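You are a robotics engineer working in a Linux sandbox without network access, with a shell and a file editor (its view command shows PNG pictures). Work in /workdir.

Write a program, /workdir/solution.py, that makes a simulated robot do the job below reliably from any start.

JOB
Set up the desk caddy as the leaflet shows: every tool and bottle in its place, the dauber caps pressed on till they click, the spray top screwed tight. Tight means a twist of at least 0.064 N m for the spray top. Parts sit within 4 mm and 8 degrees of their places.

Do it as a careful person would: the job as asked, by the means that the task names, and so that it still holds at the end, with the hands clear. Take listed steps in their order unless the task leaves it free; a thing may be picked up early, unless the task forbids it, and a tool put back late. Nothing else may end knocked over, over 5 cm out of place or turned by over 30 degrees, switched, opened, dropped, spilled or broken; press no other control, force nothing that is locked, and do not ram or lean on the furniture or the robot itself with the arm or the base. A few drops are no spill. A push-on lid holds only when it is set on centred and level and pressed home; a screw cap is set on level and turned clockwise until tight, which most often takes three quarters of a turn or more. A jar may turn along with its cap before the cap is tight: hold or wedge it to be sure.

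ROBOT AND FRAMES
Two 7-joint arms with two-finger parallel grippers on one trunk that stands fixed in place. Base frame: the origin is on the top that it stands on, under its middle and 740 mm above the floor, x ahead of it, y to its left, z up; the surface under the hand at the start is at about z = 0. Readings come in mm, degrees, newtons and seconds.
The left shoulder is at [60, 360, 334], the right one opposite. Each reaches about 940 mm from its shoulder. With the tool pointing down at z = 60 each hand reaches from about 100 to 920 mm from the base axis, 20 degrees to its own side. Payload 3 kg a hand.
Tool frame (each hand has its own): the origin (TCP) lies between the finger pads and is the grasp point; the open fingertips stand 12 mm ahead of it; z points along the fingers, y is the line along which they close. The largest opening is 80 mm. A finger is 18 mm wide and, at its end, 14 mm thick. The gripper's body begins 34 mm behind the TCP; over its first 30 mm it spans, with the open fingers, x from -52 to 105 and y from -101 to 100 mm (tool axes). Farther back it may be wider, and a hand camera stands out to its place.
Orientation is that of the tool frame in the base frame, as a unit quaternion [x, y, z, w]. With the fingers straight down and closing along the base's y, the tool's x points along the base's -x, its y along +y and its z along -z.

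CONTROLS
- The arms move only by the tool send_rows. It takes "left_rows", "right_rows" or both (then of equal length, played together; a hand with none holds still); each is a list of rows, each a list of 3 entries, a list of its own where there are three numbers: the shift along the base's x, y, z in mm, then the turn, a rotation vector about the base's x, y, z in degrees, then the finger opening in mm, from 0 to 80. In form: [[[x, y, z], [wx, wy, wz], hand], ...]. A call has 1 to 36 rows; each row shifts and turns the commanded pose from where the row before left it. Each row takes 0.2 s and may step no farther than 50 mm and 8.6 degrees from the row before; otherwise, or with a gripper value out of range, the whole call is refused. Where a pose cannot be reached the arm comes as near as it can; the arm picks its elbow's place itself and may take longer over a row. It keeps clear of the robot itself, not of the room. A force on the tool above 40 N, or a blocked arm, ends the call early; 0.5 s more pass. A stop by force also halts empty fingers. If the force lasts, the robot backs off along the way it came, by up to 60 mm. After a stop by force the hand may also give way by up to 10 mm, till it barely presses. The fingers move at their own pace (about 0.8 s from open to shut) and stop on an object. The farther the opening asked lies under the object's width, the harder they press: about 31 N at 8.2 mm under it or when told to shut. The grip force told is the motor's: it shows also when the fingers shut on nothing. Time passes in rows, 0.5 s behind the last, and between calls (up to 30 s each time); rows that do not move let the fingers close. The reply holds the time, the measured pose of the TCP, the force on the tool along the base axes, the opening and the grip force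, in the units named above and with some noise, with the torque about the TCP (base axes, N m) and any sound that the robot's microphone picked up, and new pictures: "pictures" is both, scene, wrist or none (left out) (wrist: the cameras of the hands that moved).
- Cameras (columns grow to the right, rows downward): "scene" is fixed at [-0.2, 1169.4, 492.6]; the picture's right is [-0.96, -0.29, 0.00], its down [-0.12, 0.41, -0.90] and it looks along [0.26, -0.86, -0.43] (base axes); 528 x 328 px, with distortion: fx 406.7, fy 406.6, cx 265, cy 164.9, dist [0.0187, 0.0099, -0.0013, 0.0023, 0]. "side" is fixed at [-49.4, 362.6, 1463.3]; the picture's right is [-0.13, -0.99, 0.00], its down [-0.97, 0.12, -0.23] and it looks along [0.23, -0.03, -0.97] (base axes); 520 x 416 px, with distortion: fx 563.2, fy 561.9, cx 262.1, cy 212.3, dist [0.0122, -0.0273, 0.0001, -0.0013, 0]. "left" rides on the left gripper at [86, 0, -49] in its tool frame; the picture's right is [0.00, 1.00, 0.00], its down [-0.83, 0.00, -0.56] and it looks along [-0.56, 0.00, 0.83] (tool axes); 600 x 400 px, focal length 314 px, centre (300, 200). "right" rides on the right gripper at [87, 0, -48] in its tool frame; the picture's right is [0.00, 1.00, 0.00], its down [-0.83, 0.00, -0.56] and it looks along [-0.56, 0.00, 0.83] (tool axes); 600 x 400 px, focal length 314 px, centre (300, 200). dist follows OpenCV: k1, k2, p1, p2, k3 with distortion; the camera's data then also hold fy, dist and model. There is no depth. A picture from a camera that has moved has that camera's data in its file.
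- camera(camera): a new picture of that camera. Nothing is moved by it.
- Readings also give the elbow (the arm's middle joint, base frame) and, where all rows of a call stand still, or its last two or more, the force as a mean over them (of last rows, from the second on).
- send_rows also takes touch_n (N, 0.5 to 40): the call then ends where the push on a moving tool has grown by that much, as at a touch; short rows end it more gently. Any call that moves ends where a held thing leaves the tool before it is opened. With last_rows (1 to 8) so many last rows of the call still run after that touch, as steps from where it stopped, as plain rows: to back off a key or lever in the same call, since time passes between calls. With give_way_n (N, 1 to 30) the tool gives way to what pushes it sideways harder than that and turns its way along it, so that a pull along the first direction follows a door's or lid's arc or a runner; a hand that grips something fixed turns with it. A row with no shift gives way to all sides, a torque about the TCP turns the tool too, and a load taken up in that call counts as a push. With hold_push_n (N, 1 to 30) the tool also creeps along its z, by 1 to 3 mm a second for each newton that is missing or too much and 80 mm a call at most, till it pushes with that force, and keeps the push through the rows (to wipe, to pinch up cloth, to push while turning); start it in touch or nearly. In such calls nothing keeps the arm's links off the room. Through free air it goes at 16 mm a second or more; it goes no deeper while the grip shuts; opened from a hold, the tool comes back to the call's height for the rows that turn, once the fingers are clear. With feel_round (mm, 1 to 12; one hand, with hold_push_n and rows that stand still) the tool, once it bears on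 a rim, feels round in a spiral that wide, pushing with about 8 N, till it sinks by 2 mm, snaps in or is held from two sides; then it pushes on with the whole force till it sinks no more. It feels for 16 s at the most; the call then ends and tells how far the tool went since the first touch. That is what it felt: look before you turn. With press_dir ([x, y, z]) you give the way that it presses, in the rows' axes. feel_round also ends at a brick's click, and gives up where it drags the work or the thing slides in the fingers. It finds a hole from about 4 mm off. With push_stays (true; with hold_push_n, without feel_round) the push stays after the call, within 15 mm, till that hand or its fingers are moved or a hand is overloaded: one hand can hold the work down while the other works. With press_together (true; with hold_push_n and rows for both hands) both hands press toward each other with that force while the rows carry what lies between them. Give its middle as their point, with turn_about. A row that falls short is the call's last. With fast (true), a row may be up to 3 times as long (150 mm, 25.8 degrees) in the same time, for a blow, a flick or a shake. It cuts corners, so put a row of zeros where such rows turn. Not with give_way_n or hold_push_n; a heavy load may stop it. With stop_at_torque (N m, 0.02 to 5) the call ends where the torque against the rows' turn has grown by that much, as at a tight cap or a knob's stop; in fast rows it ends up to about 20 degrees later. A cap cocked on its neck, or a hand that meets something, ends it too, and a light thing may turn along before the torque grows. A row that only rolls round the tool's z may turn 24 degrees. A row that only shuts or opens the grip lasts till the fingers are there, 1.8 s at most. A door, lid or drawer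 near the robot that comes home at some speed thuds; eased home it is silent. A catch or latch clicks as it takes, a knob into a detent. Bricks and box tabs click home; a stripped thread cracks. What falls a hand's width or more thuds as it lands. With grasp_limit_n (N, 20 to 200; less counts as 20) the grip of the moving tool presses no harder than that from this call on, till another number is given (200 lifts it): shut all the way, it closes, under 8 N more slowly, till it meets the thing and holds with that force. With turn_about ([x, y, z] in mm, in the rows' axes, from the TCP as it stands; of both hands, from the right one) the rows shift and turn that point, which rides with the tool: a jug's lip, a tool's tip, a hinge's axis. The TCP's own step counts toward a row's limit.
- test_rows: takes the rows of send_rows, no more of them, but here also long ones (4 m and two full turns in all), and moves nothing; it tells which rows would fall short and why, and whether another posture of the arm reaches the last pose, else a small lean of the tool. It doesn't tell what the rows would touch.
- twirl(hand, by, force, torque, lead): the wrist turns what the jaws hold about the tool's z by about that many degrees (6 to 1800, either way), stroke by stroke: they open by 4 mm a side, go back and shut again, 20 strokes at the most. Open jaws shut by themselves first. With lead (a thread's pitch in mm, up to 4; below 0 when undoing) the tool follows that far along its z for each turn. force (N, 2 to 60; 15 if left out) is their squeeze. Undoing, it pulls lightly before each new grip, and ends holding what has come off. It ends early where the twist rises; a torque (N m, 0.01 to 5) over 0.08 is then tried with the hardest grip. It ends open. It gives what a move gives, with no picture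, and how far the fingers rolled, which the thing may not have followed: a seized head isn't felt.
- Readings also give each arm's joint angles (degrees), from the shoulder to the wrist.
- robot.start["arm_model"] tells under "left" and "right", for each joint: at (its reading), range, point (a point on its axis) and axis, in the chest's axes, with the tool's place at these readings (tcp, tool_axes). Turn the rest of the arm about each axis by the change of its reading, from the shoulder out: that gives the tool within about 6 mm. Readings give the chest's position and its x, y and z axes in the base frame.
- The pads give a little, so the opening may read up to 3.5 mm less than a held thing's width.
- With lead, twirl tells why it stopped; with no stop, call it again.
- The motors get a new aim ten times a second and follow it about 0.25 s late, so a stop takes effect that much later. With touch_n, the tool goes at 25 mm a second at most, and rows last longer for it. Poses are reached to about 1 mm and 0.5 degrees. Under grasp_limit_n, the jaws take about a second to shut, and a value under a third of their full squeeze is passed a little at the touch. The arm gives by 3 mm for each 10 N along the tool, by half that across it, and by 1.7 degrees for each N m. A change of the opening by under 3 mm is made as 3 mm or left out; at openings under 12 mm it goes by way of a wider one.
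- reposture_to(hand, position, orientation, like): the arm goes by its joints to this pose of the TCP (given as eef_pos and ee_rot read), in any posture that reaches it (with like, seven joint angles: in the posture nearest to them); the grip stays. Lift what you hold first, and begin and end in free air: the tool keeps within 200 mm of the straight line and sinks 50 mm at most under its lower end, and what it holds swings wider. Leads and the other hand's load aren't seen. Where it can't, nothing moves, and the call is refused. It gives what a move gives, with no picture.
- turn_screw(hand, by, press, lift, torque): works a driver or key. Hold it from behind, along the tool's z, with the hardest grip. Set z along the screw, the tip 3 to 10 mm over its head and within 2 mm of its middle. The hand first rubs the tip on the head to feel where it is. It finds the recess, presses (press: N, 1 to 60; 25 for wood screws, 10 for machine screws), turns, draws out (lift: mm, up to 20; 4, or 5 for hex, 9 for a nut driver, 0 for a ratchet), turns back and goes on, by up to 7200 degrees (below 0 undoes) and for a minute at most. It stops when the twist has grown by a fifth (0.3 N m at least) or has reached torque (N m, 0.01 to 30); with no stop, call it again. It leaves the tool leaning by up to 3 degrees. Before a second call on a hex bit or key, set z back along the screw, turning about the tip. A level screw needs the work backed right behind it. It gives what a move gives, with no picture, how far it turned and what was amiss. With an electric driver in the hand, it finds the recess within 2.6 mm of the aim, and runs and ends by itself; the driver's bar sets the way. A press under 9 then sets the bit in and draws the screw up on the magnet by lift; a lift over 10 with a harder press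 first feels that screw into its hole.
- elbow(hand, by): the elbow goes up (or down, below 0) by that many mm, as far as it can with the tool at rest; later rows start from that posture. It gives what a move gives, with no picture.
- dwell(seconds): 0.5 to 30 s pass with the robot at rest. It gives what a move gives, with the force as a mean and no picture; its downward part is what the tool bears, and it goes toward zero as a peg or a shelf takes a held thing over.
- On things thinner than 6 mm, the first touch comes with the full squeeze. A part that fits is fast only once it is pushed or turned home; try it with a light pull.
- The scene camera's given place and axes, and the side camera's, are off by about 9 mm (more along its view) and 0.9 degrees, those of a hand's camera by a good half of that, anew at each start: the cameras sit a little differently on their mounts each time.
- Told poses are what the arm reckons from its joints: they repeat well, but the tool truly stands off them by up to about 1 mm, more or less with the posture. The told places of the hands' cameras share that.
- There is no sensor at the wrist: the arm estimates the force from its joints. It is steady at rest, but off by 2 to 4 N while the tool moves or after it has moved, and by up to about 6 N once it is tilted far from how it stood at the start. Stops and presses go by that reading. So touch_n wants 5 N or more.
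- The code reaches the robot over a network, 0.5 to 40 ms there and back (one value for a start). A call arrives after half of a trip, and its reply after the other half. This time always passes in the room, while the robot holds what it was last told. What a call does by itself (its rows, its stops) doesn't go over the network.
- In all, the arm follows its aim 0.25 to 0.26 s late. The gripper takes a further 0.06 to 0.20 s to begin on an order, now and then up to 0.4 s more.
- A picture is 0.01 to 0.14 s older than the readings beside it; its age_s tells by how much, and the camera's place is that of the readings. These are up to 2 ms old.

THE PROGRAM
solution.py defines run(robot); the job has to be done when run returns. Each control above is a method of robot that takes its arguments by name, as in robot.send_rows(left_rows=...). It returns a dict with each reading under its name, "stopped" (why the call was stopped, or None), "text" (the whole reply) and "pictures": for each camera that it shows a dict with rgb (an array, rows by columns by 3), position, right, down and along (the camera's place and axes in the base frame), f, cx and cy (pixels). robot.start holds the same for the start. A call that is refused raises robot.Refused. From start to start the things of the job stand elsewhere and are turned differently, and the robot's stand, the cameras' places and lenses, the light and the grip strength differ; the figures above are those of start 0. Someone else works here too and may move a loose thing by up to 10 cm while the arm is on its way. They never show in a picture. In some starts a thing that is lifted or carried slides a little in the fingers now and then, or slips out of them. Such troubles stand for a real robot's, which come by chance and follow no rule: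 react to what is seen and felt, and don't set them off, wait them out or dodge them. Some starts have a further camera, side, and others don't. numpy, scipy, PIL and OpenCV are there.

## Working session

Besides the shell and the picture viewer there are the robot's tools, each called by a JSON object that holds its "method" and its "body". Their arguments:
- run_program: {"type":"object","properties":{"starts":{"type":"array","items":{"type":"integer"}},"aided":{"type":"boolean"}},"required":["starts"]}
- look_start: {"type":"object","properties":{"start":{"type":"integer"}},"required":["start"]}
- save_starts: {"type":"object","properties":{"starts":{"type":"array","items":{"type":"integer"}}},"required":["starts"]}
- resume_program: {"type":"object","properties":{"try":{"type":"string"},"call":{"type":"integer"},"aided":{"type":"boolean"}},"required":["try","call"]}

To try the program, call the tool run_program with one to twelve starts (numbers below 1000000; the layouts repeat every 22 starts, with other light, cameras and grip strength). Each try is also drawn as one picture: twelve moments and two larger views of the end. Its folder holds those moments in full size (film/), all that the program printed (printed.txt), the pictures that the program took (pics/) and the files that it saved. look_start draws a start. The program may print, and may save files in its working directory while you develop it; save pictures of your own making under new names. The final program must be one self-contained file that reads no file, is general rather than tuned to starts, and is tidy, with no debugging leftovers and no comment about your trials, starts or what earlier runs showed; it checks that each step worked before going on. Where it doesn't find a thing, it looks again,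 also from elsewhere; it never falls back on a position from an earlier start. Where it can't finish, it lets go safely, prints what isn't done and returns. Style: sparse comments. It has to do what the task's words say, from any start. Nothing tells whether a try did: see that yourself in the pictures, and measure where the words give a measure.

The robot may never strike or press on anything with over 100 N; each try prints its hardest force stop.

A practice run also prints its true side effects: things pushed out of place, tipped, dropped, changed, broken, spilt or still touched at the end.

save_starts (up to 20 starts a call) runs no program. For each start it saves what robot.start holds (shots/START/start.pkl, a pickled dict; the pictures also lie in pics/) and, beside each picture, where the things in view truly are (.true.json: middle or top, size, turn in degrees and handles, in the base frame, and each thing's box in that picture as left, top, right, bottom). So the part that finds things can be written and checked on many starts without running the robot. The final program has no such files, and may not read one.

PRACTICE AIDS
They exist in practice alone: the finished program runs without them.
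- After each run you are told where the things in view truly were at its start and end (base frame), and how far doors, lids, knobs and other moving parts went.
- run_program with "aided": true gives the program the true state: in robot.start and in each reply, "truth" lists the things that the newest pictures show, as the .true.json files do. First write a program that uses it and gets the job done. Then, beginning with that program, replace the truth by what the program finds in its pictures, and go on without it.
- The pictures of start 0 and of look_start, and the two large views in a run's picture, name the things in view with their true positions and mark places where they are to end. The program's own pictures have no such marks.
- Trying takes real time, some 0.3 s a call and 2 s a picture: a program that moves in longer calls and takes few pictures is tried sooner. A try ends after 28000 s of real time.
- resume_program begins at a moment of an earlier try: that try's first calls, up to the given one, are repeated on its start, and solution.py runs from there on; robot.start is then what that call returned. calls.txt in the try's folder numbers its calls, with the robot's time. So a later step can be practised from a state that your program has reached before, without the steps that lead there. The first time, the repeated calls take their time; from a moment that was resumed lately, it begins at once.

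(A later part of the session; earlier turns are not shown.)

View /workdir/view/l2.png

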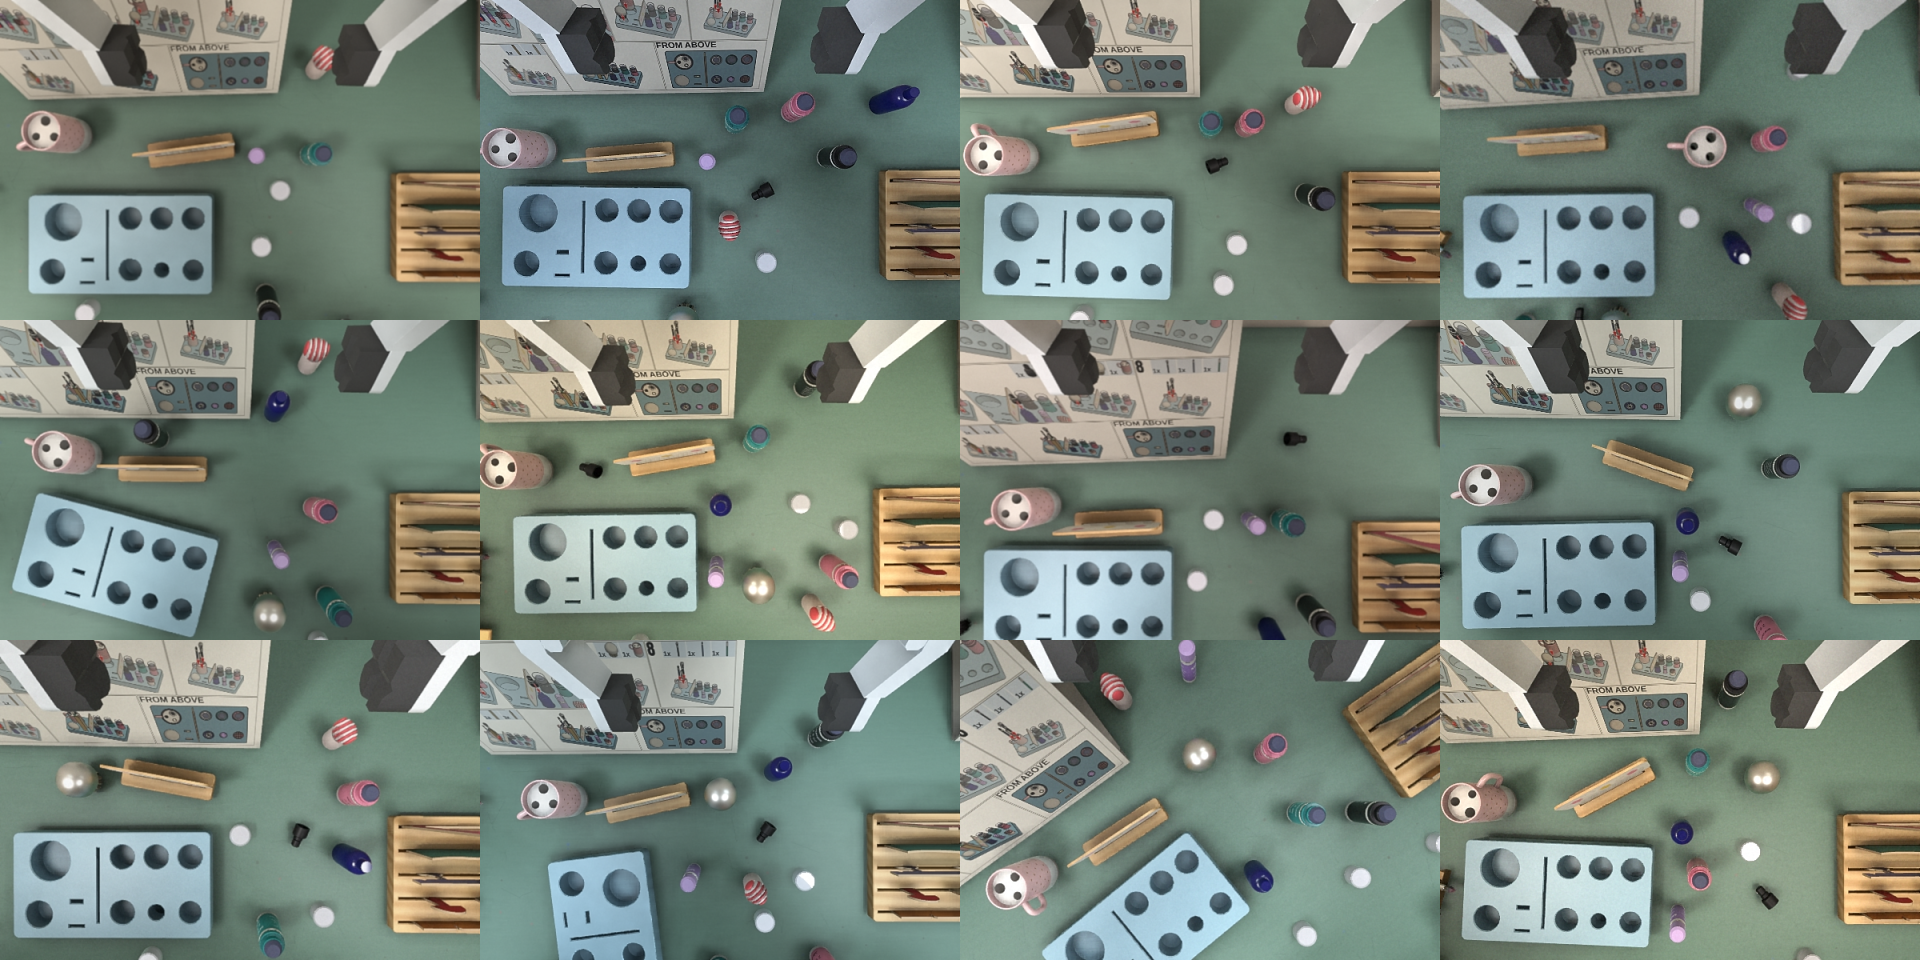

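```bash
cd /workdir && wc -l src/*.py && ls dev
```

```text
   212 src/10_kin.py
   267 src/20_shapes.py
   313 src/30_vision.py
   198 src/40_world.py
   267 src/50_arm.py
   408 src/60_plan.py
   196 src/70_pilot.py
   249 src/75_lookout.py
   402 src/80_job.py
  2512 total
acc_a.pkl
base0.py
build.py
cal0.py
cal2.pkl
calls.py
drops.py
ed.py
ev.py
exp1.py
exp10.py
exp11.py
exp12.py
exp2.py
exp3.py
exp4.py
exp5.py
exp6.py
exp7.py
exp8.py
exp9.py
exp_meas.py
exp_survey.py
fake.py
fitcol.py
fitcol2.py
fitcol3.py
geo.py
hl.py
hooks.py
ins.py
kin0.py
lg.py
mkfound.py
mosaic.py
ortho.py
pickerr.py
pv.py
rec.py
sb.py
scr.py
slides.py
st.py
survey_acc.pkl
sv.py
swings.pkl
t_cal.py
t_cup.py
t_cup2.py
t_fing.py
t_flat.py
t_keep.py
t_lane.py
t_lane2.py
t_meet.py
t_meet2.py
t_mouth.py
t_near.py
t_one.py
t_own.py
t_pinch.py
t_plan.py
t_plan2.py
t_probe.py
t_probe2.py
t_rack.py
t_ref.py
t_ref2.py
t_refu.py
t_refu2.py
t_refu3.py
t_refu4.py
t_refu5.py
t_refu6.py
t_refu7.py
t_rel.py
t_route.py
t_search.py
t_seeds.py
t_shape.py
t_shove.py
t_stock.py
t_stock2.py
t_stuck.py
t_tests.py
t_why.py
t_world.py
tab.py
top.py
tr.py
tune.py
tune_caddy.py
v.py
```

```bash
cd /workdir && sed -n 1,420p src/80_job.py
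```

```text
# ---------------------------------------------------------------- the job

PITCH, TIGHT, NOTCH = 3.0, 0.085, 15
PECKS = [(0, 0), (2, 0), (-2, 0), (0, 2), (0, -2), (4, 0), (-4, 0), (0, 4), (0, -4)]


class Job:
    def __init__(self, robot):
        readings = dict(robot.start)
        self.arms = [Arm(name, robot, readings) for name in HANDS]
        self.world = World([arm.chain.shoulder for arm in self.arms])
        self.planner = Planner(self.world, self.arms)
        self.pilot = Pilot(self.planner)
        self.lookout = Lookout(self.pilot)
        self.things = [self.world[name] for name in SEATS]

    def holder(self, thing):
        return next((arm for arm in self.arms if arm.held is thing), None)

    def done(self, thing):
        return thing.seated and not thing.doubted and (thing.fast or thing.kind not in ("cap", "spray top"))

    def reach(self, thing, pick):
        """Grips a thing after a close look at it; gives the height from which the hand came down."""
        arm, grip, planned = pick.arm, pick.grip, levelled(thing, thing.pose)
        hover = hover_over(thing, planned, grip)
        station = self.pilot.travel(arm, pick.stations, hover, grip.opening)
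        hold, view = station.tool.inv() @ planned, arm.look()
        found = self.lookout.spot(thing, [view], around(thing.centre, 120))
        goal = levelled(thing, thing.pose) @ hold.inv()
        self.lookout.audit(view)
        thing.doubted = not found or norm(goal.p - station.tool.p) > 12
        if norm(goal.p - station.tool.p) > 6 or norm(rotvec(goal.R @ station.tool.R.T)) > 8 or not (found and arm.can_glide(goal)):
            raise Setback("it isn't where it was")
        if arm.feel((goal.raised(hover - 2), 5), (goal, 5)) and arm.pose.p[2] > goal.p[2] + 2:
            self.planner.barred.append((arm, station.tool))
            raise Bump(arm)
        off = arm.pose.inv()(goal.p) * (1, 0, 1)
        arm.grasp(thing, hold.shifted(off), grip)
        return hover

    def take(self, thing, pick):
        arm, hover = pick.arm, self.reach(thing, pick)
        self.lookout.check_hold(arm, [arm.glide(arm.pose.raised(hover), mm=10, look=True)])

    def shove(self, thing, arm, stations, shift):
        """Pushes a thing along the desk with the shut fingertips."""
        station = self.pilot.travel(arm, stations, 40, 0)
        self.planner.barred.append((arm, station.tool))
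        if not arm.can_glide(station.tool, station.tool.shifted(0.7 * shift)):
            raise NoWay(f"the {arm.name} hand can't push it that way")
        arm.set_fingers(0)
        if not arm.feel((station.tool, 5)):
            arm.feel((station.tool.shifted(shift), 4), force=10)
        moved, back = (arm.pose.p - station.tool.p) * (1, 1, 0), arm.pose.shifted(-6 * unit(shift))
        self.world.lose(thing, thing.centre + moved)
        arm.glide(back, back.raised(40), mm=10)
        if norm(moved) < 15:
            raise Setback("it won't slide")

    def hand_over(self, giver, taken, stations):
        thing, taker, opening = giver.held, self.planner.other(giver), taken.opening + 12
        self.pilot.travel(giver, stations[:1])
        self.pilot.travel(taker, stations[1:], opening=opening, alone=False)
        giver.glide(backed(stations[0].tool, -MEETING_GAP))

        def seen_from(tool):
            return taker.glide(tool, look=True).without(*giver.screens(), edge=3)

        try:
            views = [seen_from(stations[1].tool @ Pose((0, aside, 0))) for aside in (-35, 35)]
            self.lookout.check_hold(giver, views)
            goal = thing.pose @ taken.pose
            if not hands_fit(giver.grip(), taken) or not taker.can_glide(stations[1].tool, backed(goal, 45), goal):
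                raise Setback("the hands can't meet")
            taker.glide(stations[1].tool)
            views.append(seen_from(backed(goal, 45)))
            goal = fit(thing.shape, thing.pose, views, (1, 1, 1, 0.5, 0.5, 0.5), slack=1.5)[0] @ taken.pose
            if taker.feel((goal, 5)):
                raise Bump(taker)
            taker.grasp(thing, taken.pose.inv().shifted(taker.pose.inv()(goal.p) * (1, 0, 1)), taken)
        except Setback:
            self.planner.barred.append((taker, stations[1].tool))
            taker.set_fingers(opening)
            taker.glide(stations[1].tool)
            raise
        giver.let_go(giver.grip().opening + 10)
        giver.glide(stations[0].tool)
        taker.glide(backed(taker.pose, 50))

    def release(self, arm):
        """Lets go of what has been set down, and gives the view from above it."""
        thing, grip = arm.held, arm.grip()
        arm.ease()
        arm.let_go(grip.opening)
        return arm.glide(arm.pose.raised(hover_over(thing, thing.pose, grip)), mm=15, look=True)

    def put_down(self, arm, stations, pose):
        thing = arm.held
        self.pilot.travel(arm, stations, 40)
        self.lookout.check_hold(arm, [arm.look()])
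        lows = [(arm.pose @ hold)(thing.shape.corners)[:, 2].min() for hold in (arm.hold, arm.slid or arm.hold)]
        arm.feel((arm.pose.raised(5 - min(lows)), 4), (arm.pose.raised(-max(lows) - 5), 1.5), force=6)
        view = self.release(arm)
        near = thing.centre
        self.world.lose(thing, near)
        self.lookout.spot(thing, [view], around(near, 40))

    def aim(self, arm):
        """The tool's pose with the held thing in its seat, by a fresh look at both, and whether its own camera looked."""
        thing, seat = arm.held, None
        plain = thing.kind not in (*TOOLS, "divider") and not arm.balks
        plain = plain and arm.sees(self.world.seat(thing)(UP * SEATS[thing.name].depth))
        for own in (True, False, True) if plain else (False, True):
            views = [arm.look()] if own else self.lookout.witness(arm)
            if views:
                self.lookout.check_hold(arm, views)
                seat = None if plain and arm.slid else self.lookout.sight_seat(thing, views)
            if seat:
                break
            plain = False
        else:
            host = self.world[SEATS[thing.name].host]
            host.doubted = self.world["caddy"].doubted = True
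            raise Setback(f"the {host.name} doesn't look as it should")
        if thing.shape.order:
            R = min(seat.R @ spins_of(thing), key=lambda R: norm(rotvec(R @ thing.pose.R.T)))
        else:
            R = aligned(thing.pose.R[:, 2], UP) @ thing.pose.R
        return Pose(seat.p, R) @ arm.hold.inv(), own

    def lower(self, arm, goal, depth):
        """Lowers the load gently past the rim and on till it stands; gives how far above its seat it ends."""
        legs = [(goal.raised(depth + up), mm) for up, mm in ((9, 4), (4, 2), (-4, 1))]
        if not arm.feel(*(leg for leg in legs if leg[0].p[2] < arm.pose.p[2] - 1), force=6):
            arm.feel(*[(goal.raised(4), 5)] * (depth > 14), (goal.raised(-5), 2))
        return arm.pose.p[2] - goal.p[2]

    def find_way_in(self, arm, goal):
        """Lowers the load into its seat, feeling for the way where it meets a rim; tells whether it got there."""
        kind, depth = arm.held.kind, SEATS[arm.held.name].depth
        slack = 0.4 * depth if kind in TOOLS else 4 if kind == "spray top" else 3
        above, would_drag = self.lower(arm, goal, depth), kind in ("spray top", *CUP_HOLES)
        for x, y in PECKS if would_drag else ():
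            if slack < above < depth + 5:
                aside = goal.shifted(rz(heading(goal.R[:, 1]) - 90) @ (x, y, 0))
                arm.glide(arm.pose.at_height(goal.p[2] + depth + 5), aside.raised(depth + 5), mm=6)
                above = self.lower(arm, aside, depth)
        if not would_drag and slack < above < depth + 5:
            arm.push(arm.still(10), 10, feel_round=4)
            arm.feel((arm.pose.at_height(goal.p[2] - 5), 3))
        return abs(arm.pose.p[2] - goal.p[2]) < slack

    def insert(self, arm, stations):
        thing, depth = arm.held, SEATS[arm.held.name].depth
        station = self.pilot.travel(arm, stations, depth + HOVER)
        for _ in range(3):
            goal, own = self.aim(arm)
            if norm(goal.p - station.tool.p) > 10 or norm(rotvec(goal.R @ station.tool.R.T)) > 6:
                raise Setback("it has shifted in the fingers")
            above = goal.raised(depth + 12)
            if not own or (norm((above.p - arm.pose.p)[:2]) < 3 and norm(rotvec(goal.R @ arm.pose.R.T)) < 1.5):
                break
            arm.glide(above, mm=10)
        if not self.find_way_in(arm, goal):
            arm.ease()
            arm.glide(arm.pose.at_height(max(arm.pose.p[2] + 10, goal.p[2] + depth + HOVER)), mm=10)
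            raise Setback("it won't go in")
        if thing.kind == "spray top":
            return self.screw(arm)
        view = self.release(arm)
        thing.pose, thing.host, thing.fast = self.world.seat(thing), self.world[SEATS[thing.name].host], "snap" in arm.heard
        seen = thing.kind in TOOLS or self.lookout.sight(thing, [view], LIKELY)
        thing.doubted = thing.kind == "cup" or arm.balks > 0 or not seen

    def press(self, cap):
        """Pushes a cap home with the shut fingertips."""
        top = cap.pose(UP * cap.shape.height)
        options = [(stations[0].cost + 3 * arm.parked, arm, stations) for arm in self.arms
                   if (stations := self.planner.press_points(arm, top))]
        if not options:
            raise Impasse("no hand gets at it")
        _, arm, stations = min(options, key=lambda option: option[0])
        station = self.pilot.travel(arm, stations, 10, 0)
        arm.set_fingers(0)
        arm.heard = ""
        arm.feel((station.tool.raised(-9), 2))
        for _ in range(2):
            if "snap" not in arm.heard:
                arm.push(arm.still(12), 30)
        cap.fast, proud = "snap" in arm.heard, arm.pose.p[2] > station.tool.p[2]
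        arm.ease()
        arm.glide(station.tool.raised(10), mm=10)
        if not cap.fast:
            cap.doubted, cap.host = True, None if proud else cap.host
            raise Setback("it didn't click")

    def screw(self, arm):
        """Turns the top on its neck till it is tight, pushing on it so that the bottle stands fast."""
        top, start, width = arm.held, arm.pose, arm.width
        axis, twists, before = Pose(top.pose.p), top.twists, len(top.twists)
        arm.held, top.host = None, self.world[SEATS[top.name].host]
        relief = self.world.relief(top, top.host)

        def rolled(angle, notches):
            sunk = np.diff(np.minimum(7, PITCH * NOTCH / 360 * np.array([before, notches])))
            return (axis @ Pose(R=rz(angle)) @ axis.inv() @ start).raised(-sunk[0])

        def free(sense):
            for angle in range(0, 120, NOTCH):
                tool = rolled(sense * (angle + NOTCH), 99)
                if np.isinf(self.planner.room(tool.p[None], tool.R[None], 30, relief)[0]) or not arm.can_glide(tool):
                    return angle
            return 120

        def rise(count):
            """How far the last twists lie over those of the first turn, when the thread was loose."""
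            return np.mean(twists[-count:]) - np.mean(twists[:26]) if len(twists) > 40 else 0.0

        fore = free(-1)
        back = min(free(1), 120 - fore) if fore < 120 else 0
        stroke, push = fore, 18
        while True:
            arm.push(arm.still(5), push)
            for _ in range(stroke // NOTCH):
                arm.push([[[0, 0, 0], [0, 0, -NOTCH / 2], 0]] * 2, push, turn_about=((axis.p - arm.pose.p) * (1, 1, 0)).tolist())
                twists.append(float(arm.reading("wrist_torque")[2]))
            top.fast = bool(max(rise(8) - 0.06, rise(16), rise(40) + 0.015) > TIGHT)
            if len(twists) > 55 and rise(8) < 0.11:
                push = min(push + 4, 30)
            arm.ease()
            arm.set_fingers(width + 8)
            if top.fast or len(twists) > before + 140 or fore + back == 0:
                break
            stroke, again = fore + back, rolled(back, len(twists))
            arm.glide(arm.pose.towards(again, 0.1))
            arm.glide(again)
            arm.set_fingers(0)
            if abs(arm.width - width) > 3:
                top.doubted = True
                raise Setback("it isn't on its neck")
        top.pose = self.world.seat(top).raised(-6)
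        view = arm.glide(arm.pose.raised(40), mm=15, look=True)
        top.doubted = not self.lookout.sight(top, [view], LIKELY)
        if not top.fast:
            raise Impasse("it doesn't feel tight")

    def carry_on(self, arm, errand):
        """One step onward with what the hand holds."""
        grip = arm.grip()
        stations = errand.seatings(arm, grip)
        direct = stations[0].cost if stations else np.inf
        for cost, taken in islice(errand.passes(arm, grip), 12) if direct > PASS_COST + 3 else ():
            meeting = self.planner.meeting(arm, grip, taken, MEETING_GAP) if cost + 2 < direct else None
            if meeting:
                return self.hand_over(arm, taken, meeting)
        rest = errand.rest(arm, grip) if errand.resting_cost(grip) + 3 < direct else None
        if rest:
            return self.put_down(arm, *rest)
        if not stations:
            raise Setback("there is nowhere to put it")
        return self.insert(arm, stations)

    def blocker(self, thing):
        """A loose thing that is in the way of taking this one."""
        loose = [other for other in self.things if other is not thing and other.pose is not None and other.host is None
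                 and norm(other.centre - thing.centre) < 180]
        loose.sort(key=lambda other: norm(other.centre - thing.centre))
        for count in range(1, 4):
            for others in combinations(loose, count):
                if Errand(self.planner, thing, relief=self.world.relief(thing, *others)).reaching_cost(25) < 25:
                    return others[0]
        return None

    def step(self, thing, to_seat):
        """Does the next thing that this one needs."""
        needed = (self.world["caddy"], self.world[SEATS[thing.name].host], thing)
        for other in self.world.things.values():
            if other.doubted or (other.pose is None and other in needed):
                return self.lookout.seek(other)
        if thing.seated and thing.kind == "cap":
            return self.press(thing)
        errand = Errand(self.planner, thing, self.world.seat(thing) if to_seat else None)
        arm = self.holder(thing)
        if arm:
            return self.carry_on(arm, errand)
        pick = errand.pick(relays=not thing.seated)
        if pick.arm and thing.seated:
            self.reach(thing, pick)
            return self.screw(pick.arm)
        if pick.arm:
            return self.take(thing, pick)
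        if thing.seated:
            raise Impasse("no hand gets at it")
        blocker = self.blocker(thing)
        if blocker:
            return self.set_aside(blocker)
        pick = errand.pinch()
        if pick.arm:
            self.take(thing, pick)
            return self.abandon(pick.arm)
        shove = errand.shove()
        if not shove:
            raise Impasse("no hand gets at it")
        return self.shove(thing, *shove)

    def persist(self, thing, to_seat, finished):
        setbacks = 0
        for _ in range(40):
            if finished():
                return
            try:
                self.step(thing, to_seat)
            except Setback as setback:
                print(f"{thing.name}: {setback}")
                self.recover(setback)
                setbacks += 0.5 if isinstance(setback, NoWay) else 1
                if setbacks > 7 or isinstance(setback, Impasse):
                    break
        for arm in self.arms:
            if arm.held:
                self.abandon(arm)

    def set_aside(self, thing):
        place = thing.centre
        self.persist(thing, False, lambda: thing.pose is not None and not self.holder(thing) and norm(thing.centre - place) > 40)

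    def recover(self, setback):
        if isinstance(setback, Dropped):
            arm, thing = setback.arm, setback.arm.held
            self.world.lose(thing, arm.pose.p)
            arm.let_go(arm.opening + 20)
            arm.call("dwell", seconds=5)
        for thing in self.world.things.values() if isinstance(setback, Bump) else ():
            if thing.pose is not None and thing.host is None and thing.name != "leaflet" and not self.holder(thing):
                thing.doubted |= bool(norm(thing.centre - setback.place) < 80 + thing.shape.reach)
        for arm in self.arms:
            arm.balks += not isinstance(setback, NoWay)
            if not arm.held and not arm.parked and arm.pose.p[2] < 120:
                with suppress(Setback):
                    if arm.opening == 0 and arm.width > 1:
                        arm.set_fingers(arm.width + 10)
                    arm.glide(arm.pose.raised(20), mm=10)

    def abandon(self, arm):
        """Sets down what can't be brought to its seat."""
        for _ in range(3):
            try:
                rest = arm.held and Errand(self.planner, arm.held).rest(arm, arm.grip())
                if rest:
                    self.put_down(arm, *rest)
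            except Setback as setback:
                self.recover(setback)
        if arm.held:
            thing = arm.held
            with suppress(Setback):
                arm.feel((arm.pose.at_height(10), 5))
                self.release(arm)
            arm.held = None
            self.world.lose(thing, arm.pose.p)

    def clear_ways(self, first):
        """Moves aside what would be harder to reach once the things before it, from this one on, stand in the caddy."""
        start = self.things.index(first)
        for k, thing in list(enumerate(self.things))[start + 1:]:
            if thing.pose is not None and not thing.seated:
                now = Errand(self.planner, thing)
                later = Errand(self.planner, thing, relief=self.world.relief(thing, as_seated=self.things[start:k]))
                cost = later.reaching_cost(16)
                if cost > 16 and (min(now.reaching_cost(), now.pinch().cost) + 3 < cost
                                  or (start and np.isinf(cost) and self.blocker(thing))):
                    self.set_aside(thing)

    def work(self):
        self.lookout.take_stock()
        for _ in range(3):
            for thing in self.things:
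                host = self.world[SEATS[thing.name].host]
                if not self.done(thing) and (host.seated or host.name == "caddy"):
                    if thing in self.things[:2]:
                        self.clear_ways(thing)
                    self.planner.barred.clear()
                    self.persist(thing, True, lambda: self.done(thing))
            self.lookout.inspect()
            if all(map(self.done, self.things)):
                break

    def withdraw(self):
        for arm in self.arms:
            with suppress(Setback):
                self.pilot.park(arm)


def run(robot):
    job = Job(robot)
    try:
        job.work()
    except Setback as setback:
        print(f"Stopped: {setback}")
    job.withdraw()
    left = [thing.name for thing in job.things if not job.done(thing)]
    print("Not done: " + ", ".join(left) if left else "The caddy is set up.")
```

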